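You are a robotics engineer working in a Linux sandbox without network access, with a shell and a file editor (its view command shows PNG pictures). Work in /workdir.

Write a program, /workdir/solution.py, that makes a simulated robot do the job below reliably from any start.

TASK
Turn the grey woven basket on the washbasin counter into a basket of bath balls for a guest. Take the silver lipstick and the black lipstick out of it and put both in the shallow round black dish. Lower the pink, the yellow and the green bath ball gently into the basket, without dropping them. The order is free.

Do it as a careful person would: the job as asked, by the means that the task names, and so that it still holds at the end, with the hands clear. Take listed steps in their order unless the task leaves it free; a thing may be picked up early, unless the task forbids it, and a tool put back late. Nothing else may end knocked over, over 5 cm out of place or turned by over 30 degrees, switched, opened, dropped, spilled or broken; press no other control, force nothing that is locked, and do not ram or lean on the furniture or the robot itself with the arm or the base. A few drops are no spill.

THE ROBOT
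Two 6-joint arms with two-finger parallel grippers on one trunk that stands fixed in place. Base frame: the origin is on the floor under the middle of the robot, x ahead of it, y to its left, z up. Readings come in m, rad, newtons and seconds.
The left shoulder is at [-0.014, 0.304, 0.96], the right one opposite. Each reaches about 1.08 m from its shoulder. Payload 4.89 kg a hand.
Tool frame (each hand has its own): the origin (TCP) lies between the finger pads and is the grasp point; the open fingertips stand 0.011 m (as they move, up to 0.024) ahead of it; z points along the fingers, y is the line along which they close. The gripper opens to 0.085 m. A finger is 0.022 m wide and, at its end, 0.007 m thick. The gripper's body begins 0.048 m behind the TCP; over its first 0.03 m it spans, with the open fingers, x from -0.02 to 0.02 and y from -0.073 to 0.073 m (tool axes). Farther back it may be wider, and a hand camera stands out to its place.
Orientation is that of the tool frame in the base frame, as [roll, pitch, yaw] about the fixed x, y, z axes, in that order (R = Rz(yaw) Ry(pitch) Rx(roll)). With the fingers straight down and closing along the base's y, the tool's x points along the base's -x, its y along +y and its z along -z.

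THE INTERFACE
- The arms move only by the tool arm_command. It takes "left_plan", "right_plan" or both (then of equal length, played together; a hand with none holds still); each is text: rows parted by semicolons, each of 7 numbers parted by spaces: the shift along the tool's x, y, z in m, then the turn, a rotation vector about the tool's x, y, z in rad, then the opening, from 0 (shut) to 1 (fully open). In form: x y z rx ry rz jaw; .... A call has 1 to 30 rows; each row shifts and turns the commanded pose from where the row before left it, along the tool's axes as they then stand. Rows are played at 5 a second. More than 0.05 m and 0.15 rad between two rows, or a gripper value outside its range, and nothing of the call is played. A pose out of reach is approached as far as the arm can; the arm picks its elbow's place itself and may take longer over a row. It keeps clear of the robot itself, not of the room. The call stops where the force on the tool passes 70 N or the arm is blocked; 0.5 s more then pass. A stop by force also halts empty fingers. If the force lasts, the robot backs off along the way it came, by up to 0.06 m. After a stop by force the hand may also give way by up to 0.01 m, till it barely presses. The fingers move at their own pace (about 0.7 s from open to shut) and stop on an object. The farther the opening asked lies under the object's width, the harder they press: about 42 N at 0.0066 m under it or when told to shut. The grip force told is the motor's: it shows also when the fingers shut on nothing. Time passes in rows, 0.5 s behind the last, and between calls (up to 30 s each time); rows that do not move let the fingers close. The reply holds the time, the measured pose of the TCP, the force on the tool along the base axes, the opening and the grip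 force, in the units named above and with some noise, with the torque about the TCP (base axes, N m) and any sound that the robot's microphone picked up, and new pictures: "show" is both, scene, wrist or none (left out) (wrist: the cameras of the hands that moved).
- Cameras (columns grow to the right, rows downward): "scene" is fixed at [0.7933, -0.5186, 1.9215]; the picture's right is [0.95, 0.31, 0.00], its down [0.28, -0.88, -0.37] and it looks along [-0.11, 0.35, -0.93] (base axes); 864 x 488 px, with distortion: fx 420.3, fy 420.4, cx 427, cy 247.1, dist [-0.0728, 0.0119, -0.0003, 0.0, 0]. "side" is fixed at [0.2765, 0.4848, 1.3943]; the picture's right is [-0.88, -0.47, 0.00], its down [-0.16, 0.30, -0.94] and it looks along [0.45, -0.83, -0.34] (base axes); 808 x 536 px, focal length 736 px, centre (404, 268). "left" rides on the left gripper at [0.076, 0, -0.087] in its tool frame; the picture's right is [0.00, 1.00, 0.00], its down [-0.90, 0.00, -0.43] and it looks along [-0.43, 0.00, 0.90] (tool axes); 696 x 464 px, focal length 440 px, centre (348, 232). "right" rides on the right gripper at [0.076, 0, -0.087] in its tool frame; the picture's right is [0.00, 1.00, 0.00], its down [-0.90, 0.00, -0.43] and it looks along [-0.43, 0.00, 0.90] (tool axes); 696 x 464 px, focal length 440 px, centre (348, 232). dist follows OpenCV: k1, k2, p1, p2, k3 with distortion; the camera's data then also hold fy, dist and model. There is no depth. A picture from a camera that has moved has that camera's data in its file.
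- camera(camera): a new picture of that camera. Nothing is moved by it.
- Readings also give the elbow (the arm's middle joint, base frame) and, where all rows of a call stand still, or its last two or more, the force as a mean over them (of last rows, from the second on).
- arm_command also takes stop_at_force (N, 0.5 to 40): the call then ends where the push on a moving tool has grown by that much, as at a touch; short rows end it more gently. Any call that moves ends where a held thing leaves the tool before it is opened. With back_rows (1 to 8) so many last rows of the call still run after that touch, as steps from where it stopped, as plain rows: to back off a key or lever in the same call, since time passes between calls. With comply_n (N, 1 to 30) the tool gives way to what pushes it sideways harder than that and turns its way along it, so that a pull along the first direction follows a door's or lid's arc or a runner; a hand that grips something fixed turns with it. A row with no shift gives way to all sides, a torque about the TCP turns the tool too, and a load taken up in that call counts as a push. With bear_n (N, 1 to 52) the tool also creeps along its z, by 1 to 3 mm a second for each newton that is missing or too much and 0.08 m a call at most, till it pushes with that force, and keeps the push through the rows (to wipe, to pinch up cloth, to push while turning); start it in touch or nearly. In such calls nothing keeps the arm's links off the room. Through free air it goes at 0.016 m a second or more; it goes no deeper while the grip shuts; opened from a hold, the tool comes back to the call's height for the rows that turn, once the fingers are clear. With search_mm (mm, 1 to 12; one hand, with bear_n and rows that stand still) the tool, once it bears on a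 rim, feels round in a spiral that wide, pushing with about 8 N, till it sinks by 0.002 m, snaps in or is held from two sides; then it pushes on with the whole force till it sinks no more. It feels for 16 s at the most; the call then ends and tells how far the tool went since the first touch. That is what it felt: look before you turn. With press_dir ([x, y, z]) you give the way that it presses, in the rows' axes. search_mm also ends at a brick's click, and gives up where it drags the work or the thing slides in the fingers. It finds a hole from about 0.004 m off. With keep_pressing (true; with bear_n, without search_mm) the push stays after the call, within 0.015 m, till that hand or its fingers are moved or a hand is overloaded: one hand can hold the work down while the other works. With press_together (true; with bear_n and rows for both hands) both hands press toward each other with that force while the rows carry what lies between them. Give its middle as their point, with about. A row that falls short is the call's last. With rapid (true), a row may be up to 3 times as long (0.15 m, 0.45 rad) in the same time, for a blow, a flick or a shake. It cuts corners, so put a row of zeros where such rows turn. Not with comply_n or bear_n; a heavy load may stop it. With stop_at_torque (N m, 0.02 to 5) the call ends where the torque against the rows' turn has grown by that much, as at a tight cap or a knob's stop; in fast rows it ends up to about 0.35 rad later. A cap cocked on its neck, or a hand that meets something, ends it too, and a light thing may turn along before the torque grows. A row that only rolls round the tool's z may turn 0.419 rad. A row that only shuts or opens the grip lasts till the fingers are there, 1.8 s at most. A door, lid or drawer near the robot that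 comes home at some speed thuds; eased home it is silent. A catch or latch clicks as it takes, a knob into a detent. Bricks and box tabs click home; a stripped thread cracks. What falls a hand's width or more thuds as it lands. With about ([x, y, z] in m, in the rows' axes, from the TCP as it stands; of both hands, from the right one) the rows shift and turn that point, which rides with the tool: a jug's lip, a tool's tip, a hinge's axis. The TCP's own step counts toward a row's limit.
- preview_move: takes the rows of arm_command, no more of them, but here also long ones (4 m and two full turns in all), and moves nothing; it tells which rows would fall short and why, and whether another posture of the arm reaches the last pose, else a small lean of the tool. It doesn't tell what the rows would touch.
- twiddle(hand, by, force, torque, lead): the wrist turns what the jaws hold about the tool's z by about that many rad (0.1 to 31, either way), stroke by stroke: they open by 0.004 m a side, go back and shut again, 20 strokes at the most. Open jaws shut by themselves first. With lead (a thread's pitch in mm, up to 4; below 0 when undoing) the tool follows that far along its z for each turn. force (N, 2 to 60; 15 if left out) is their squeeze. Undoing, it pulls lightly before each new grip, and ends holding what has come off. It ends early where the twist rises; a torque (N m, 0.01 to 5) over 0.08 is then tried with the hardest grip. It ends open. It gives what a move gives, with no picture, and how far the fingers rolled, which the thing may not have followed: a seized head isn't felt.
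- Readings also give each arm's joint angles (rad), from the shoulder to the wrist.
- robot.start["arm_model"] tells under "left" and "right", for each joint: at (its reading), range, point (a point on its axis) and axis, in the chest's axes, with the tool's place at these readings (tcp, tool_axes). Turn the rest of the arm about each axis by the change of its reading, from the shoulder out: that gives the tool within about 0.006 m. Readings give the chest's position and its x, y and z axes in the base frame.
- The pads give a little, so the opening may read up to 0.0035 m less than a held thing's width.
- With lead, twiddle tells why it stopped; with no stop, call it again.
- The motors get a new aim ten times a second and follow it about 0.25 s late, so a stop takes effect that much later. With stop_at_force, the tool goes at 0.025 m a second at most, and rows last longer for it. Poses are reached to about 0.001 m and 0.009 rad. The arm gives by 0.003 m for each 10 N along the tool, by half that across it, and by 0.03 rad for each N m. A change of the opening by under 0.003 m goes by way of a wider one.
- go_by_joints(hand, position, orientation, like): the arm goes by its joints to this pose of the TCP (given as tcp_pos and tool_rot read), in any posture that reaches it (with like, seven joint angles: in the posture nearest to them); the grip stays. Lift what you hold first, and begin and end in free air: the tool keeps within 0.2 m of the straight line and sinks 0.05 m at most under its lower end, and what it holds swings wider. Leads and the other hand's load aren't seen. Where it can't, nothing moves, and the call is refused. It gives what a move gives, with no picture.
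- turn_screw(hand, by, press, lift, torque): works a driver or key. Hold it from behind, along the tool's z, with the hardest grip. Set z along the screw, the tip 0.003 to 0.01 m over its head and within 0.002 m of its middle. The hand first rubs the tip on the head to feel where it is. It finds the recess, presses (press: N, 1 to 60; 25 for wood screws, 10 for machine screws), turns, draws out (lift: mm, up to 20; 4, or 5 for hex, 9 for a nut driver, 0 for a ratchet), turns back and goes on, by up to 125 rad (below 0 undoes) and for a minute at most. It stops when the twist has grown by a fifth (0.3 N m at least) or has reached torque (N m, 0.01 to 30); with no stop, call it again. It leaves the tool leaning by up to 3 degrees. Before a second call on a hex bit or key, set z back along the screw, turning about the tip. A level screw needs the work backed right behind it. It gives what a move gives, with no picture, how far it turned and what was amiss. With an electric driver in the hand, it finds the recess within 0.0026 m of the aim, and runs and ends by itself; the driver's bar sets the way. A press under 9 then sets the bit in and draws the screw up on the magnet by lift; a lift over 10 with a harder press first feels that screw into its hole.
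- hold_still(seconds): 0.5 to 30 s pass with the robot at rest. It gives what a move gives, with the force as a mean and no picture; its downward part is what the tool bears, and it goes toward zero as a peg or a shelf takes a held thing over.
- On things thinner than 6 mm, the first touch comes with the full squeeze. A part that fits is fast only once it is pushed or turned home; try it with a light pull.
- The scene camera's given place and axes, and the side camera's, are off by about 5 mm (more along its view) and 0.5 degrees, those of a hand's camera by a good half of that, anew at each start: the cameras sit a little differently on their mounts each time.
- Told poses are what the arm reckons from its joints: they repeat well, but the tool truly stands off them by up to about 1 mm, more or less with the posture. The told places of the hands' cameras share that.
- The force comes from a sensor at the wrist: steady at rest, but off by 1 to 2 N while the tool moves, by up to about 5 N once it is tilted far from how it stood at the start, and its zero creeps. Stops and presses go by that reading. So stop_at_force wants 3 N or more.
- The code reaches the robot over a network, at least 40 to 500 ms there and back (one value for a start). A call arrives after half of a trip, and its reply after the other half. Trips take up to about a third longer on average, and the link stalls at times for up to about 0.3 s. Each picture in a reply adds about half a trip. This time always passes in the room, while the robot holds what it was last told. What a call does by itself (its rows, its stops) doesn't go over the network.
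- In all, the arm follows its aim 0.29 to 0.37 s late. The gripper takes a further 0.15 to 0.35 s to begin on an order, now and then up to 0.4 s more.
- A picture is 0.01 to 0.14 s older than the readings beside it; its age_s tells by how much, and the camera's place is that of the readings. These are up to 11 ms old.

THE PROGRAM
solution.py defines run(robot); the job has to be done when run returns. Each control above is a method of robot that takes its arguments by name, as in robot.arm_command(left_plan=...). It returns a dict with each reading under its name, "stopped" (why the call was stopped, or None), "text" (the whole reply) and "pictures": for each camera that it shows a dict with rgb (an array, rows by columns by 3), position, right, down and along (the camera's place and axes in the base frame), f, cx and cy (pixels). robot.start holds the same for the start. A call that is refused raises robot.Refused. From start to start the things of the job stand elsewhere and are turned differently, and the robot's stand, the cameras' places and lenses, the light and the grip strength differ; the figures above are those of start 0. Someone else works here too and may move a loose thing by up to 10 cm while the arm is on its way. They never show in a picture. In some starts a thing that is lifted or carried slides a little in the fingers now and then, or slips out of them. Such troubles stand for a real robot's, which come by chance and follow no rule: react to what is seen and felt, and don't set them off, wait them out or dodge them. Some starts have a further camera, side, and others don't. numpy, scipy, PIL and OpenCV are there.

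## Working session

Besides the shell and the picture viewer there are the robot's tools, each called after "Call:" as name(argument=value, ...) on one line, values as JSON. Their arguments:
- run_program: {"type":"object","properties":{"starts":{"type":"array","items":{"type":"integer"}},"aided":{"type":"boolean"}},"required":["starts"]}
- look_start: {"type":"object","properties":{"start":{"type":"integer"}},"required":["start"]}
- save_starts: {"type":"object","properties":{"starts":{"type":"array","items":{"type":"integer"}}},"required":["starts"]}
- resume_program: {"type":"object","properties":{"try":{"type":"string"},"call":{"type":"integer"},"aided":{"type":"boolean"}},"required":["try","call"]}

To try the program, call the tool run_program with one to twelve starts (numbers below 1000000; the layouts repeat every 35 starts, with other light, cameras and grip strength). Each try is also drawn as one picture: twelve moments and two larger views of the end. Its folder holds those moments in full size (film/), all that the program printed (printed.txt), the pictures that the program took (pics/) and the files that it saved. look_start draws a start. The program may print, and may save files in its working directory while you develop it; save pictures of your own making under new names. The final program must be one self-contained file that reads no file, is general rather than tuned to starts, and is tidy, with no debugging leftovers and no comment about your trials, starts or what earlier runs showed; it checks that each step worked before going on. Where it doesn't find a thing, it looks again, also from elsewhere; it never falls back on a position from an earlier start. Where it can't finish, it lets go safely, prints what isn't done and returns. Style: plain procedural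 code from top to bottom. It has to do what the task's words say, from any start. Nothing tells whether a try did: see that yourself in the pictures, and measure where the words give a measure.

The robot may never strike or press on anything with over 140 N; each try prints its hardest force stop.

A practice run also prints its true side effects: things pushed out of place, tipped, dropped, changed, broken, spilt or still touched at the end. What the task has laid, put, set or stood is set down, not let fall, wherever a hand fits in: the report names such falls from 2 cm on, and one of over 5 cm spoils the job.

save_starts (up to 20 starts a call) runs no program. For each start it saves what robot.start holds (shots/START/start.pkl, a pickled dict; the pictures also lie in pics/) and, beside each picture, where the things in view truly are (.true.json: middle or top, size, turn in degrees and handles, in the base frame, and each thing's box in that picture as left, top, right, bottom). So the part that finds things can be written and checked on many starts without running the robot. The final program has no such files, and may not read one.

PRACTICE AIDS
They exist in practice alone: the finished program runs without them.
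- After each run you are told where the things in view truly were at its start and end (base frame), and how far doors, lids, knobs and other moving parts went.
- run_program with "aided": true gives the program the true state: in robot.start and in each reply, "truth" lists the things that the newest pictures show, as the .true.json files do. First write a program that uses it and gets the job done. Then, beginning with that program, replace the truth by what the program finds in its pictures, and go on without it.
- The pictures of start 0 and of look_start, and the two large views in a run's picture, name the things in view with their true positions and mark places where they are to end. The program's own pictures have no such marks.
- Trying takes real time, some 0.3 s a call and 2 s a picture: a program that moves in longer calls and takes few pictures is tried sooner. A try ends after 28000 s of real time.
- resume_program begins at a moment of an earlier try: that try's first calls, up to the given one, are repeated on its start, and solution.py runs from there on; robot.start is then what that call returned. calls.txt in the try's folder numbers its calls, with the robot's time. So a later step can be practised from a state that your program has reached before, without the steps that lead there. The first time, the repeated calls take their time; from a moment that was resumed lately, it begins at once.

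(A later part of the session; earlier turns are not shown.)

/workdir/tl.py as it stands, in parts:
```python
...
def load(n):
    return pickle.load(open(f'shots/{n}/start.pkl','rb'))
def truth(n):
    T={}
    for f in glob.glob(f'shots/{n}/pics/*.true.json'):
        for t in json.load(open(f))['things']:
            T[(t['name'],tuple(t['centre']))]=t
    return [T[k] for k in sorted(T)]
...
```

```bash
cd /workdir; cat src/c_robot.py; cat tl.py
```

```text
# ---------------------------------------------------------------- the robot's shape and reach

def finger_joint(width):
    """Sideways place and height behind the TCP of the joint that carries a finger."""
    side = width / 2 + 0.0075
    return side, 0.0775 - np.sqrt(0.0575 ** 2 - (side - 0.0132) ** 2)


def tip_ahead(width):
    return 0.0445 - finger_joint(width)[1]


@lru_cache(maxsize=None)
def finger_points(width):
    """Points along the outer edges of both fingers and their links, in the tool frame."""
    side, joint = finger_joint(width)
    swing = np.arcsin(0.037 / 0.0575) - np.arcsin((side - 0.0132) / 0.0575)
    crank = (0.0371 + 0.0315 * np.cos(swing) + 0.0038 * np.sin(swing),
             0.0835 - 0.0315 * np.sin(swing) + 0.0038 * np.cos(swing))
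    pad, tip = width / 2, -tip_ahead(width)
    outer = [(0.011, pad, tip), (0.011, pad + 0.0065, tip), (0.011, pad + 0.0125, tip + 0.006),
             (0.011, pad + 0.0125, tip + 0.037), (0.0135, pad + 0.0145, tip + 0.039),
             (0.0135, side + 0.021, joint + 0.001), (0.0135, side + 0.0242, joint + 0.0055), (0.0135, *crank)]
    inner = [(0.0195, side + 0.0055, joint - 0.004), (0.0195, 0.019, 0.074)]
    points = []
    for line, spacing in ((outer, 0.0035), (inner, 0.012)):
        for a, b in zip(line, line[1:]):
            count = int(np.linalg.norm(np.subtract(a, b)) / spacing) + 1
            points.extend(np.linspace(a, b, count, endpoint=False))
        points.append(line[-1])
    return np.concatenate([np.array(points) * (sx, sy, -1) for sx in (1, -1) for sy in (1, -1)])


def hand_spheres(width):
    """The whole hand as rows of x, y, z and radius in the tool frame."""
    fingers = finger_points(round(width, 4))
    body = [(0, y, -h, r) for y, h, r in ((0, 0.066, 0.02), (0.022, 0.08, 0.023), (-0.022, 0.08, 0.023))]
    body += [(0, 0, -h, 0.043) for h in (0.12, 0.15, 0.18)]
    body += [(-0.042, y, -h, 0.019) for y in (-0.008, 0.008) for h in (0.092, 0.112)]
    body += [(0.08, 0, -0.1, 0.024), (0.05, 0, -0.115, 0.012)]
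    return np.vstack([np.c_[fingers, np.zeros(len(fingers))], body])


def read_arm(start, hand):
    """Link lengths from the arm's model. The left arm is handled as the mirror image of a right one."""
    model = start["arm_model"][hand]
    point, axis = np.array(model["point"]), np.array(model["axis"])
    mirror = np.array([1.0, 1.0 if hand == "right" else -1.0, 1.0])
    offsets = (point - point[0]) @ axis[1] * mirror[1]
    return SimpleNamespace(
        mirror=mirror, base=(point[0] + start["chest position"]) * mirror,
        upper_offset=offsets[1], fore_offset=offsets[3], wrist_offset=offsets[5],
        upper=np.linalg.norm(np.cross(point[3] - point[1], axis[1])), fore=np.linalg.norm(point[4] - point[3]),
        wrist=abs((point[6] - point[5]) @ axis[5]), tool=abs((model["tcp"] - point[5]) @ axis[6]),
        limits=np.array(model["range"])[[0, 1, 3, 4, 5, 6]])


def wrist_axes(arm, places, pointing):
    """For mirrored tool places and directions: wrist centre, arm heading, arm plane's normal, wrist link."""
    centre = places - arm.tool * pointing
    away = centre - arm.base
    heading = np.arctan2(away[:, 1], away[:, 0]) - np.arcsin(np.minimum(arm.wrist_offset / apart(centre, arm.base), 1))
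    normal = np.stack([-np.sin(heading), np.cos(heading), 0 * heading], -1)
    return centre, heading, normal, unit(np.cross(pointing, normal))


def posture(arm, places, turns):
    """Joint angles, whether they are usable, and the arm as spheres, for many tool poses."""
    pointing, across = turns[:, :, 2] * arm.mirror, turns[:, :, 0] * arm.mirror
    centre, heading, normal, link = wrist_axes(arm, places * arm.mirror, pointing)
    ahead = np.cross(normal, UP)
    wrist = centre - arm.wrist * link
    out, up = np.sum((wrist - arm.base) * ahead, -1), wrist[:, 2] - arm.base[2]
    bend = np.arccos(np.clip((out ** 2 + up ** 2 - arm.upper ** 2 - arm.fore ** 2) / (2 * arm.upper * arm.fore), -1, 1))
    lift = np.arctan2(out, up) - np.arctan2(arm.fore * np.sin(bend), arm.upper + arm.fore * np.cos(bend))
    dip = np.arctan2(-link[:, 2], np.sum(link * ahead, -1))
    swing = np.arccos(np.clip(np.sum(pointing * normal, -1), -1, 1))
    roll = np.arctan2(np.sum(across * np.cross(link, pointing), -1), -np.sum(across * link, -1))
    joints = np.stack([heading, lift, bend, lift + bend - dip, swing, roll], -1)
    usable = np.all((joints > arm.limits[:, 0] + 0.12) & (joints < arm.limits[:, 1] - 0.12), -1)
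    usable &= (bend > 0.3) & (np.sin(swing) > 0.4)
    upper = arm.upper * (np.sin(lift)[:, None] * ahead + np.cos(lift)[:, None] * UP)
    shoulder, elbow = arm.base + arm.upper_offset * normal, arm.base + upper + arm.fore_offset * normal
    fore_end = wrist + (arm.fore_offset - arm.wrist_offset) * normal
    links = [(shoulder, shoulder + upper, 0.066, 6), (shoulder + upper, elbow, 0.068, 3),
             (elbow, fore_end, 0.048, 10), (fore_end - 0.025 * normal, wrist, 0.046, 5),
             (wrist - 0.025 * link, centre, 0.046, 4), (centre - 0.025 * pointing, centre + 0.03 * pointing, 0.046, 3)]
    spheres = np.concatenate([np.linspace(a, b, count, axis=1) for a, b, _, count in links], 1) * arm.mirror
    radii = np.concatenate([[radius] * count for _, _, radius, count in links])
    return joints, usable, spheres, radii


def rolled(arm, places, pointing, roll):
    """Tool orientations from the fingers' direction and the angle of the last joint."""
    mirrored = pointing * arm.mirror
    link = wrist_axes(arm, places * arm.mirror, mirrored)[3]
    across = (np.sin(roll)[:, None] * np.cross(link, mirrored) - np.cos(roll)[:, None] * link) * arm.mirror
    return np.stack([across, np.cross(pointing, across), pointing], -1)


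def hand_turns(angles):
    """Fingers-down orientations for rows of heading of the tool's x, lean about its x and lean about its y."""
    return Rotation.from_euler("ZXY", np.asarray(angles) + (0, np.pi, 0)).as_matrix()


def placed(places, turns, points):
    """Tool frame points in the base frame for many poses."""
    return (places[:, None] + points @ turns.transpose(0, 2, 1)).astype(np.float32)


# ---------------------------------------------------------------- clearances

def box_gap(points, low, high):
    return np.linalg.norm(np.maximum(np.maximum(low - points, points - high), 0), axis=-1)


def upright_gap(sideways, above):
    """Distance to an upright body, from the distances to its outline and over its top."""
    return np.hypot(np.maximum(sideways, 0), np.maximum(above, 0)) + np.minimum(np.maximum(sideways, above), 0)


def rod_gap(points, a, b):
    along = np.clip((points - a) @ (b - a) / np.sum((b - a) ** 2), 0, 1)
    return np.linalg.norm(points - a - along[..., None] * (b - a), axis=-1)


def room_gap(job, points):
    local = np.concatenate([to_local(job.counter, points), points[..., 2:] - COUNTER_Z], -1)
    return np.min([box_gap(local, low, high) for low, high in KEEP_OUT], 0)


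def thing_gap(job, points, skip):
    """Distance to the counter top and to what stands on it, apart from the thing to skip."""
    height = points[..., 2] - COUNTER_Z
    local = to_local(job.counter, points)
    basin = (np.linalg.norm((local - BASIN_MIDDLE) / BASIN_RADII, axis=-1) - 1) * min(BASIN_RADII)
    gaps = [upright_gap(-COUNTER_SIZE[0] - local[..., 0], height), upright_gap(basin, height - BASIN_RIM)]
    if job.basket is not None and skip is not job.basket:
        beyond = np.max(np.abs(to_local(job.basket, points)) - BASKET_INNER - BASKET_WALL / 2, -1)
        gaps += [upright_gap(np.abs(beyond) - BASKET_WALL / 2, height - BASKET_HEIGHT),
                 upright_gap(beyond, points[..., 2] - FLOOR_Z)]
    if job.dish is not None:
        gaps.append(upright_gap(np.abs(apart(points, job.dish) - DISH_RADIUS) - 0.003, height - DISH_HEIGHT))
        gaps += [upright_gap(apart(points, post) - POST_RADIUS - 0.008, height - POST_HEIGHT - 0.005)
                 for post in job.posts]
    gaps += [np.linalg.norm(points - ball, axis=-1) - BALL_RADIUS for ball in job.balls if ball is not skip]
    for stick in job.sticks:
        if stick is not skip:
            inset = unit(stick[1] - stick[0]) * 0.007
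            gaps.append(rod_gap(points, stick[0] + inset, stick[1] - inset) - STICK_RADIUS - 0.001)
    return np.min(gaps, 0)


def clearance(job, hand, places, turns, width, skip=None, load=()):
    """For many poses: slack toward the room and the other arm (below 0 where unusable), and gap to the things."""
    slack, gap = np.full(len(places), -1.0), np.full(len(places), -1.0)
    _, usable, spheres, radii = posture(job.arms[hand], places, turns)
    body = np.vstack([hand_spheres(width), *load])
    solid = body[body[:, 3] > 0] if len(load) == 0 else body[body[:, 3] > 0][:-len(load)]
    coarse = np.vstack([body[body[:, 3] == 0][::3], solid])
    other = job.resting[hand]
    for rows in np.array_split(np.flatnonzero(usable), usable.sum() // 500 + 1):
        arm = spheres[rows].astype(np.float32)
        between = np.linalg.norm(arm[:, ::2, None] - other[:, :3], axis=-1) - radii[::2, None] - other[:, 3]
        slack[rows] = np.minimum(np.min(room_gap(job, arm) - radii, 1) - ARM_MARGIN, between.min((1, 2)) - 0.04)
        rows, arm = rows[slack[rows] > -0.02], arm[slack[rows] > -0.02]
        room = room_gap(job, placed(places[rows], turns[rows], coarse[:, :3])) - coarse[:, 3]
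        slack[rows] = np.minimum(slack[rows], room.min(1) - ROOM_MARGIN)
        slack[rows] = np.minimum(slack[rows], np.min(thing_gap(job, arm[:, 9:], skip) - radii[9:], 1) - ARM_MARGIN)
        rows = rows[slack[rows] > -0.02]
        gap[rows] = np.min(thing_gap(job, placed(places[rows], turns[rows], body[:, :3]), skip) - body[:, 3], 1)
    return slack, gap


def strain(job, hand, places, turns, slack):
    """Cost of poses for being near the room, near the end of reach, or far round from the present wrist angle."""
    arm = job.arms[hand]
    joints = posture(arm, places, turns)[0]
    now = posture(arm, *(part[None] for part in job.aim[hand]))[0][0]
    cost = 40 * np.maximum(0.02 - slack, 0) + 1.5 * np.maximum(0.6 - joints[:, 2], 0)
    cost += 0.08 * np.abs(joints[:, 5] - now[5]) + 0.5 * (hand != job.hand)
    return np.where(slack >= 0, cost, np.inf)


# ---------------------------------------------------------------- moving

def measured_pose(reading, hand):
    turn = Rotation.from_euler("xyz", reading[hand + "_tool_rot"]).as_matrix()
    return np.array(reading[hand + "_tcp_pos"], float), turn


def straight(arm, a, b, step, turn_step):
    """Poses along the straight way from pose a to pose b, with the last joint turning evenly."""
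    rolls = posture(arm, np.array([a[0], b[0]]), np.array([a[1], b[1]]))[0][:, 5]
    fine = np.linspace(0, 1, 9)
    for _ in range(2):
        places = a[0] + fine[:, None] * (b[0] - a[0])
        pointing = unit(a[1][:, 2] + fine[:, None] * (b[1][:, 2] - a[1][:, 2]))
        turns = rolled(arm, places, pointing, rolls[0] + fine * (rolls[1] - rolls[0]))
        sweep = Rotation.from_matrix(turns[:-1].transpose(0, 2, 1) @ turns[1:]).magnitude().max() * (len(fine) - 1)
        fine = np.linspace(0, 1, int(max(np.linalg.norm(b[0] - a[0]) / step, sweep / turn_step)) + 2)
    return places, turns


def command(job, hand, rows, **options):
    jaw = np.clip(job.width[hand] / FULL_OPENING, 0, 1)
    plan = "; ".join(" ".join("%.5f" % value for value in (*row, jaw)) for row in rows)
    job.reading = job.robot.arm_command(**{hand + "_plan": plan}, **options)
    return job.reading["stopped"]


def move(job, place, turn=None, step=0.04, touch=None):
    """Move the working hand straight to a pose. With touch (N), stop at contact; tells if it stopped."""
    hand = job.hand
    start = job.aim[hand]
    goal = (place, start[1] if turn is None else turn)
    places, turns = straight(job.arms[hand], start, goal, step, 0.12)
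    back = turns[:-1].transpose(0, 2, 1)
    rows = np.c_[np.einsum("nij,nj->ni", back, np.diff(places, axis=0)), Rotation.from_matrix(back @ turns[1:]).as_rotvec()]
    options = {"stop_at_force": touch} if touch else {}
    for first in range(0, len(rows), 30):
        stopped = command(job, hand, rows[first:first + 30], **options)
        reached = measured_pose(job.reading, hand)
        if stopped or np.linalg.norm(reached[0] - places[min(first + 30, len(rows))]) > 0.006:
            job.aim[hand] = reached
            if not touch:
                raise Setback("a move ended early: %s" % (stopped or "the hand fell short"))
            return True
    job.aim[hand] = goal
    return False


def set_opening(job, width):
    """Open or shut the working hand and return the width that it then reads."""
    job.width[job.hand] = width
    command(job, job.hand, [[0] * 6] * 2)
    return job.reading[job.hand + "_opening"]


def travel(job, place, turn):
    """Take the working hand to a pose in free air, by way of other poses where the straight way isn't clear."""
    hand, arm = job.hand, job.arms[job.hand]
    width = job.reading[hand + "_opening"] if job.load else job.width[hand]
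    load = job.load.spheres if job.load else ()
    ends = np.array([job.aim[hand][0], place]), np.array([job.aim[hand][1], turn])
    rolls = posture(arm, *ends)[0][:, 5]
    random = np.random.default_rng(0)
    share = np.r_[[0, 1] * 3, random.random(150)]
    shift = np.vstack([np.outer([0.02, 0.02, 0.05, 0.05, 0.1, 0.1], UP), random.normal((0, 0, 0.05), 0.08, (150, 3))])
    places = ends[0][0] + share[:, None] * (ends[0][1] - ends[0][0]) + shift
    pointing = ends[1][0, :, 2] + share[:, None] * (ends[1][1, :, 2] - ends[1][0, :, 2])
    pointing[6:] += random.normal(0, 0.15, (150, 3))
    share[6:] = np.clip(share[6:] + random.normal(0, 0.4, 150), 0, 1)
    turns = rolled(arm, places, unit(pointing), rolls[0] + share * (rolls[1] - rolls[0]))
    places, turns = np.vstack([ends[0], places]), np.vstack([ends[1], turns])
    slack, gap = clearance(job, hand, places, turns, width, load=load)
    keep = np.r_[0, 1, 2 + np.flatnonzero((slack[2:] > 0) & (gap[2:] > PATH_MARGIN))[:50]]
    places, turns, slack, gap = places[keep], turns[keep], slack[keep], gap[keep]
    rolls = posture(arm, places, turns)[0][:, 5]
    length = np.linalg.norm(places[:, None] - places, axis=-1) + 0.03 * np.abs(rolls[:, None] - rolls) + 0.03
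    clear = set()
    for _ in range(300):
        total, before = dijkstra(length, indices=0, return_predecessors=True)
        if not np.isfinite(total[1]):
            break
        route = [1]
        while route[0] != 0:
            route.insert(0, before[route[0]])
        for a, b in zip(route, route[1:]):
            if (a, b) not in clear:
                way = straight(arm, (places[a], turns[a]), (places[b], turns[b]), 0.01, 0.1)
                way_slack, way_gap = clearance(job, hand, *way, width, load=load)
                if (way_slack.min() < min(0, slack[a], slack[b]) - 0.002
                        or way_gap.min() < min(PATH_MARGIN, gap[a], gap[b]) - 0.001):
                    length[a, b] = length[b, a] = 0
                    break
                clear.add((a, b))
        else:
            for node in route[1:]:
                move(job, places[node], turns[node], step=0.03 if job.load else 0.04)
            return
    raise Setback("no clear way for the %s hand" % hand)


def take_over(job, hand):
    """Make this the working hand; the other one first goes back to where it began."""
    if hand != job.hand:
        travel(job, *job.home[job.hand])
        job.hand = hand
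import pickle, json, glob, numpy as np, cv2
def load(n):
    return pickle.load(open(f'shots/{n}/start.pkl','rb'))
def truth(n):
    T={}
    for f in glob.glob(f'shots/{n}/pics/*.true.json'):
        for t in json.load(open(f))['things']:
            T[(t['name'],tuple(t['centre']))]=t
    return [T[k] for k in sorted(T)]
def project(p, P):
    P=np.atleast_2d(np.asarray(P,float)); d=P-np.asarray(p['position'])
    z=d@np.asarray(p['along']); x=d@np.asarray(p['right'])/z; y=d@np.asarray(p['down'])/z
    if p.get('dist') is not None:
        k1,k2,p1,p2,k3=p['dist']; r2=x*x+y*y; g=1+k1*r2+k2*r2*r2+k3*r2**3
        x,y=x*g+2*p1*x*y+p2*(r2+2*x*x), y*g+p1*(r2+2*y*y)+2*p2*x*y
    return np.stack([p['f']*x+p['cx'], p.get('fy',p['f'])*y+p['cy']],-1)
def ortho(p, c, yaw, w, h, res, z):
    u=np.array([np.cos(yaw),np.sin(yaw),0]); v=np.array([-np.sin(yaw),np.cos(yaw),0])
    a=(np.arange(int(w/res))+.5)*res-w/2; b=h/2-(np.arange(int(h/res))+.5)*res
    A,B=np.meshgrid(a,b); P=np.array([c[0],c[1],z])+A[...,None]*u+B[...,None]*v
    q=project(p,P.reshape(-1,3)).reshape(*A.shape,2).astype(np.float32)
    return cv2.remap(p['rgb'],q[...,0],q[...,1],cv2.INTER_CUBIC)
def get(T,name): return [t for t in T if t['name']==name]
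def room(n):
    """true room frame: origin at default dish place, angle of depth axis"""
    T=truth(n); d=get(T,'ring dish')[0]
    if n%35==13: return np.array([0.956,-0.473]), np.radians(-45)
    if n%35 in (23,26,27): return np.array([0.92,-0.437]), np.radians(-45)
    return np.array(d['centre'][:2]), np.radians(d['yaw']+90)
def toroom(n,P):
    o,a=room(n); d=np.asarray(P)[...,:2]-o
    return np.stack([d[...,0]*np.cos(a)+d[...,1]*np.sin(a), -d[...,0]*np.sin(a)+d[...,1]*np.cos(a)],-1)
def fromroom(n,q):
    o,a=room(n); q=np.asarray(q,float)
    return o+np.stack([q[...,0]*np.cos(a)-q[...,1]*np.sin(a), q[...,0]*np.sin(a)+q[...,1]*np.cos(a)],-1)
def gam(im,g=0.6): return (255*(im/255.)**g).astype(np.uint8)
def grid(im,w,h,res,step=0.01,c0=(0,0)):
    im=im.copy()
    for k in range(int(np.ceil((c0[0]-w/2)/step)),int((c0[0]+w/2)/step)+1):
        x=int(round((k*step-c0[0]+w/2)/res-.5)); 
        if 0<=x<im.shape[1]:
            im[::4,x]=(0,255,255) if k%5==0 else (255,160,0)
            if k%2==0: cv2.putText(im,str(int(round(k*step*1000))),(x+2,12),0,0.4,(0,0,255),1)
    for k in range(int(np.ceil((c0[1]-h/2)/step)),int((c0[1]+h/2)/step)+1):
        y=int(round((h/2-(k*step-c0[1]))/res-.5))
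        if 0<=y<im.shape[0]:
            im[y,::4]=(0,255,255) if k%5==0 else (255,160,0)
            if k%2==0: cv2.putText(im,str(int(round(k*step*1000))),(2,y-2),0,0.4,(0,0,255),1)
    return im
def sheet(files,out,cols=3,scale=1.0,g=0.65):
    ims=[]
    for f in files:
        im=gam(cv2.imread(f),g); im=cv2.resize(im,(int(696*scale),int(464*scale)),interpolation=cv2.INTER_AREA); cv2.putText(im,f.split('/')[-1][:-4],(4,16),0,0.5,(0,255,255),1); ims.append(im)
    while len(ims)%cols: ims.append(np.zeros_like(ims[0]))
    cv2.imwrite(out,np.vstack([np.hstack(ims[i:i+cols]) for i in range(0,len(ims),cols)]))
```

```bash
cd /workdir; cat exlib.py; cat ex4.py; cat ex5.py; cat feas.py; cat t_ik.py; python -c "
import tl,json
s=tl.load(0)
print(s.keys())
print({k:(v if k!='rgb' else v.shape) for k,v in s['pictures']['scene'].items()})
print(s['arm_model'])
for t in tl.truth(0): print(t)
"
```

```text
import numpy as np, pickle
from scipy.spatial.transform import Rotation as Rot
class S: cmd={}
Z=np.array([0,0,1.])
def pose(r,h): return np.array(r[h+'_tcp_pos']), Rot.from_euler('xyz',r[h+'_tool_rot']).as_matrix()
def down(az, tilt=0.0, taz=0.0):
    x=np.array([np.cos(az),np.sin(az),0]); z=np.array([0,0,-1.]); R=np.stack([x,np.cross(z,x),z],1)
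    return Rot.from_rotvec(tilt*np.array([-np.sin(taz),np.cos(taz),0])).as_matrix()@R
def move(robot,h,p,R,jaw,step=0.04,show='none',still=0,tag='',**kw):
    p0,R0=S.cmd.get(h) or pose(S.last,h); p=np.array(p,float)
    rv=Rot.from_matrix(R0.T@R).as_rotvec()
    n=max(1,int(np.ceil(max(np.linalg.norm(p-p0)/step,np.linalg.norm(rv)/0.14))))
    rows=[]; Rc=R0
    for i in range(n):
        rows.append([*(Rc.T@(p-p0)/n),*(rv/n),jaw]); Rc=Rc@Rot.from_rotvec(rv/n).as_matrix()
    rows+=[[0]*6+[jaw]]*still
    S.cmd[h]=(p,R)
    while rows:
        part,rows=rows[:30],rows[30:]
        S.last=robot.arm_command(**{h+'_plan':'; '.join(' '.join('%.5f'%v for v in r) for r in part)},show=show if not rows else 'none',**kw)
        if S.last['stopped']: print('STOP',S.last['stopped']); S.cmd[h]=pose(S.last,h); break
    q,Q=pose(S.last,h)
    extra=[l for l in S.last['text'].split('\n') if not l.startswith(('left','right','chest','clock'))]
    print(tag,q,'err',((q-p)*1000).round(1),Rot.from_matrix(Q.T@R).as_rotvec().round(3),'F',S.last[h+'_contact_force'],'w',S.last[h+'_opening'],S.last[h+'_grasp_force'],'t',S.last['clock'],extra or '')
    return S.last
def things(r,name): return [t for t in r.get('truth',[]) if t['name']==name]
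def tipof(w): return .0445-(.0775-np.sqrt(.0575**2-(w/2+.0075-.0132)**2))
def bframe(b):
    a=np.radians(b['yaw']); return np.array([*b['centre'][:2],0]),np.array([np.cos(a),np.sin(a),0]),np.array([-np.sin(a),np.cos(a),0]),a
def tell(r,c,ex,ey):
    for t in r.get('truth',[]):
        if t['name'] in('bath fizzer','woven basket'):
            d=np.array(t['centre'])-c; print('     ',t['name'],round(d@ex,4),round(d@ey,4),t['centre'][2],t['yaw'],t['tilt'])
def run(robot):
    S.last=robot.start; h='right'
    c,ex,ey,a=bframe(things(S.last,'woven basket')[0])
    dish=np.array([0.923,-0.435,0])
    for k,l in enumerate(things(robot.start,'lipstick')):
        p=np.array([*l['centre'][:2],0]); R=down(a); w=0.028; j=w/.085
        move(robot,h,p+1.1*Z,R,j)
        move(robot,h,p+0.98*Z,R,j)
        z=0.904+tipof(.02)
        move(robot,h,p+z*Z,R,j,step=0.005,stop_at_force=4,tag='down',show='wrist')
        move(robot,h,p+z*Z,R,0,still=1,tag='shut',show='wrist')
        move(robot,h,p+(z+0.11)*Z,R,0,step=0.02,tag='lift',show='wrist',still=3)
        q=dish-0.02*ey+(0.02 if k else -0.02)*ex
        R=down(a-np.pi/2)
        move(robot,h,p+(z+0.11)*Z,R,0)
        move(robot,h,q+(z+0.11)*Z,R,0,step=0.03)
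        move(robot,h,q+(z+0.015)*Z,R,0,step=0.02,show='wrist')
        r=move(robot,h,q+(z-0.008)*Z,R,0,step=0.002,stop_at_force=3,tag='set',show='wrist')
        q,R=S.cmd[h]
        move(robot,h,q,R,j,still=2,tag='open')
        r=move(robot,h,q+0.11*Z,R,j,step=0.02,show='wrist'); tell(r,c,ex,ey)
    balls=sorted(things(robot.start,'bath fizzer'),key=lambda t:t['centre'][0])
    p=np.array([*balls[0]['centre'][:2],0]); R=down(a); j=0.07/.085
    move(robot,h,p+1.05*Z,R,j,show='wrist')
    z=0.8735-0.005+tipof(.049)
    move(robot,h,p+z*Z,R,j,step=0.02,show='wrist')
    move(robot,h,p+z*Z,R,0,still=1,tag='shut',show='wrist')
    move(robot,h,p+(z+0.11)*Z,R,0,step=0.02,tag='lift',show='wrist',still=3)
    R=down(a-np.radians(53))
    move(robot,h,c+(z+0.11)*Z,R,0,step=0.03,show='wrist')
    move(robot,h,c+(z+0.035)*Z,R,0,step=0.02,show='wrist')
    r=move(robot,h,c+(z-0.005)*Z,R,0,step=0.002,stop_at_force=3,tag='set',show='wrist'); tell(r,c,ex,ey)
    q,R=S.cmd[h]
    j=(r[h+'_opening']+0.005)/.085
    r=move(robot,h,q,R,j,still=2,tag='open',show='wrist'); tell(r,c,ex,ey)
    r=move(robot,h,q+0.11*Z,R,j,step=0.01,show='wrist'); tell(r,c,ex,ey)
def run(robot):
    S.last=robot.start; h='right'
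    c,ex,ey,a=bframe(things(S.last,'woven basket')[0])
    B=lambda x,y,z: c+x*ex+y*ey+z*Z
    def ori(yaw,ta,tb): return (Rot.from_euler('z',a+np.radians(yaw))*Rot.from_euler('x',np.pi+np.radians(ta))*Rot.from_euler('y',np.radians(tb))).as_matrix()
    def nudge(p0,p1,yaw):
        R=ori(yaw,0,0); z=0.878+tipof(0)
        move(robot,h,B(*p0,1.0),R,0)
        move(robot,h,B(*p0,z),R,0,step=0.005,stop_at_force=3,tag='down')
        r=move(robot,h,B(*p1,z),R,0,step=0.004,stop_at_force=3,tag='push',show='wrist'); tell(r,c,ex,ey)
        r=move(robot,h,B(*p1,1.02),R,0,step=0.02,show='wrist'); tell(r,c,ex,ey)
    nudge((-0.040,0.0),(-0.004,0.0),0)
    b=[t for t in things(S.last,'bath fizzer') if t['centre'][2]>.876][0]; q=np.array(b['centre'])-c
    nudge((0.012,-0.034),(0.012,-0.008),-90)
import numpy as np
from scipy.spatial.transform import Rotation as Rot
def hand(w,ds=.003):
    ye=w/2+.0075; he=.0775-np.sqrt(.0575**2-(ye-.0132)**2); tip=he-.0445
    th=np.arcsin(.037/.0575)-np.arcsin((ye-.0132)/.0575)
    d=(.0306+.0315*np.cos(th)+.00376*np.sin(th),.0835-.0315*np.sin(th)+.00376*np.cos(th))
    k=(ye+.018,he+.0065)
    line=[(w/2,tip,.011),(w/2+.0065,tip,.011),(w/2+.0125,tip+.006,.011),(w/2+.0125,tip+.037,.011),(w/2+.0145,tip+.039,.0135),(k[0]+.003,k[1]-.0055,.0135),(k[0]+.0062,k[1]-.001,.0135),(d[0]+.0065,d[1],.0135)]
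    P=[]
    for a,b in zip(line,line[1:]):
        n=int(np.linalg.norm(np.subtract(a,b))/ds)+1
        for t in np.arange(n)/n:
            y,h,x=np.array(a)*(1-t)+np.array(b)*t
            P+=[(sx*x,sy*y,-h) for sx in(-1,1) for sy in(-1,1)]
    for t in np.linspace(0,1,8):
        P+=[(sx*.0195,sy*(ye+.0055+(.0132-ye)*t),-(he-.004+(.0775-he)*t)) for sx in(-1,1) for sy in(-1,1)]
    return np.array(P),tip
def sdf(P):
    q=np.abs(P[...,:2])-np.float32([.061,.051])
    d2=np.abs(np.linalg.norm(np.maximum(q,0),axis=-1)+np.minimum(q.max(-1),0))-.0015
    dz=P[...,2]-.084
    return np.minimum(np.hypot(np.maximum(d2,0),np.maximum(dz,0))+np.minimum(np.maximum(d2,dz),0),P[...,2])
if __name__=='__main__':
  for delta in (0.004,):
    H,tip=hand(.054); H=H-[0,0,-(hand(.049)[1]+delta)]
    Rs=[];par=[]
    for yaw in np.radians(np.arange(0,180,5)):
        for a in np.radians(np.arange(-24,25,3)):
            for b in np.radians(np.arange(-24,25,8)):
                Rs.append((Rot.from_euler('z',yaw)*Rot.from_euler('x',np.pi+a)*Rot.from_euler('y',b)).as_matrix()); par.append((yaw,a,b))
    Rs=np.array(Rs); W=np.einsum('nij,pj->npi',Rs,H).astype(np.float32)
    print('delta',delta)
    for y in (0,.008,.016,.023):
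        row=[]
        for x in (0,.008,.016,.021,.026,.032):
            for dz in np.arange(0,.03,.002):
                c=sdf(W+np.float32([x,y,.022+dz])).min(1); i=c.argmax()
                if c[i]>.001: break
            row.append('%2d (%.1f: %3d %3d %3d)'%(dz*1000,c[i]*1000,*np.degrees(par[i]).round()))
        print(y,' | '.join(row))
exec(open('src/a_head.py').read()+open('src/c_robot.py').read())
from tl import load
for n in (0,10,28,34,7):
    s=load(n)
    for h in ('right','left'):
        arm=read_arm(s,h); p,R=measured_pose(s,h)
        j,ok,sp,r=posture(arm,p[None],R[None])
        print(n,h,j.round(3),np.array(s[h+'_joint angles'])[[0,1,3,4,5,6]],ok,sp[0,9].round(3),s[h+'_elbow'],np.abs(rolled(arm,p[None],R[None,:,2],j[:,5])-R).max().round(5))
print(arm,len(finger_points(.05)))
dict_keys(['stopped', 'text', 'clock', 'left_tcp_pos', 'left_tool_rot', 'left_contact_force', 'left_wrist_torque', 'left_opening', 'left_grasp_force', 'left_joint angles', 'left_elbow', 'right_tcp_pos', 'right_tool_rot', 'right_contact_force', 'right_wrist_torque', 'right_opening', 'right_grasp_force', 'right_joint angles', 'right_elbow', 'chest position', 'chest axes', 'pictures', 'arm_model'])
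{'position': array([ 0.7933, -0.5186,  1.9215]), 'right': array([0.9517, 0.3069, 0.    ]), 'down': array([ 0.2849, -0.8834, -0.3721]), 'along': array([-0.1142,  0.3541, -0.9282]), 'f': 420.3, 'cx': 427.0, 'cy': 247.1, 'fy': 420.4, 'dist': array([-0.0728,  0.0119, -0.0003,  0.    ,  0.    ]), 'model': 'radial', 'age_s': 0.098, 'rgb': (488, 864, 3)}
{'left': {'at': [0.5681, 0.00087, 0.0, 1.2329, 1.23412, 1.5708, 0.56898], 'range': [[-2.96706, 2.96706], [-1.65806, 1.95477], [0.0, 0.0], [0.03491, 2.86234], [-1.15192, 4.76475], [-2.96706, 2.96706], [-3.05433, 3.05433]], 'point': [[0.06, 0.42, 0.0], [-0.0142, 0.3037, 0.0], [-0.0142, 0.3037, 0.0], [0.0565, 0.4139, 0.425], [0.3684, 0.2149, 0.5546], [0.3, 0.1078, 0.5546], [0.3844, 0.054, 0.4547]], 'axis': [[0.0, 0.0, -1.0], [0.538, 0.8429, 0.0], [0.0, 0.0, 0.0], [0.538, 0.8429, 0.0], [-0.538, -0.8429, 0.0], [0.8429, -0.538, 0.0004], [-0.0003, 0.0002, 1.0]], 'slides': [False, False, False, False, False, False, False], 'tcp': [0.3844, 0.054, 0.3126], 'tool_axes': [[-1.0, -0.0009, -0.0003], [-0.0009, 1.0, -0.0002], [0.0003, -0.0002, -1.0]]}, 'right': {'at': [-0.48154, -0.3447, 0.0, 1.60378, 1.25838, 1.57115, -0.48136], 'range': [[-2.96706, 2.96706], [-1.65806, 1.95477], [0.0, 0.0], [0.03491, 2.86234], [-1.15192, 4.76475], [-2.96706, 2.96706], [-3.05433, 3.05433]], 'point': [[0.06, -0.42, 0.0], [0.1239, -0.2977, 0.0], [0.1239, -0.2977, 0.0], [-0.064, -0.3473, 0.4], [0.2667, -0.5201, 0.5202], [0.3255, -0.4075, 0.5202], [0.414, -0.4538, 0.4202]], 'axis': [[0.0, 0.0, 1.0], [0.4631, 0.8863, 0.0], [0.0, 0.0, 0.0], [0.4631, 0.8863, 0.0], [-0.4631, -0.8863, 0.0], [-0.8863, 0.4631, 0.0006], [-0.0007, 0.0, -1.0]], 'slides': [False, False, False, False, False, False, False], 'tcp': [0.4139, -0.4538, 0.2781], 'tool_axes': [[-1.0, 0.0001, 0.0007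], [0.0001, 1.0, 0.0], [-0.0007, 0.0, -1.0]]}}
{'name': 'bath fizzer', 'centre': [0.65, -0.204, 0.874], 'size': [0.05, 0.05, 0.047], 'yaw': -65.0, 'tilt': 0, 'foot_top_z': [0.85, 0.897], 'box': [134, 284, 175, 322]}
{'name': 'bath fizzer', 'centre': [0.707, -0.276, 0.874], 'size': [0.05, 0.05, 0.047], 'yaw': -38.0, 'tilt': 0, 'foot_top_z': [0.85, 0.897], 'box': [89, 319, 130, 359]}
{'name': 'bath fizzer', 'centre': [0.815, -0.167, 0.874], 'size': [0.05, 0.05, 0.047], 'yaw': -134.0, 'tilt': 0, 'foot_top_z': [0.85, 0.897], 'box': [183, 377, 218, 417]}
{'name': 'lipstick', 'centre': [0.776, -0.327, 0.887], 'size': [0.02, 0.02, 0.067], 'yaw': -125.0, 'tilt': 0, 'foot_top_z': [0.854, 0.921]}
{'name': 'lipstick', 'centre': [0.829, -0.336, 0.887], 'size': [0.02, 0.02, 0.067], 'yaw': -125.0, 'tilt': 0, 'foot_top_z': [0.854, 0.921]}
{'name': 'ring dish', 'centre': [0.92, -0.437, 0.912], 'size': [0.115, 0.112, 0.125], 'yaw': -135.0, 'tilt': 0, 'foot_top_z': [0.85, 0.975], 'box': [0, 413, 33, 448]}
{'name': 'woven basket', 'centre': [0.82, -0.311, 0.894], 'size': [0.128, 0.108, 0.088], 'yaw': -135.0, 'tilt': 0, 'foot_top_z': [0.85, 0.938], 'box': [18, 351, 102, 437]}
```

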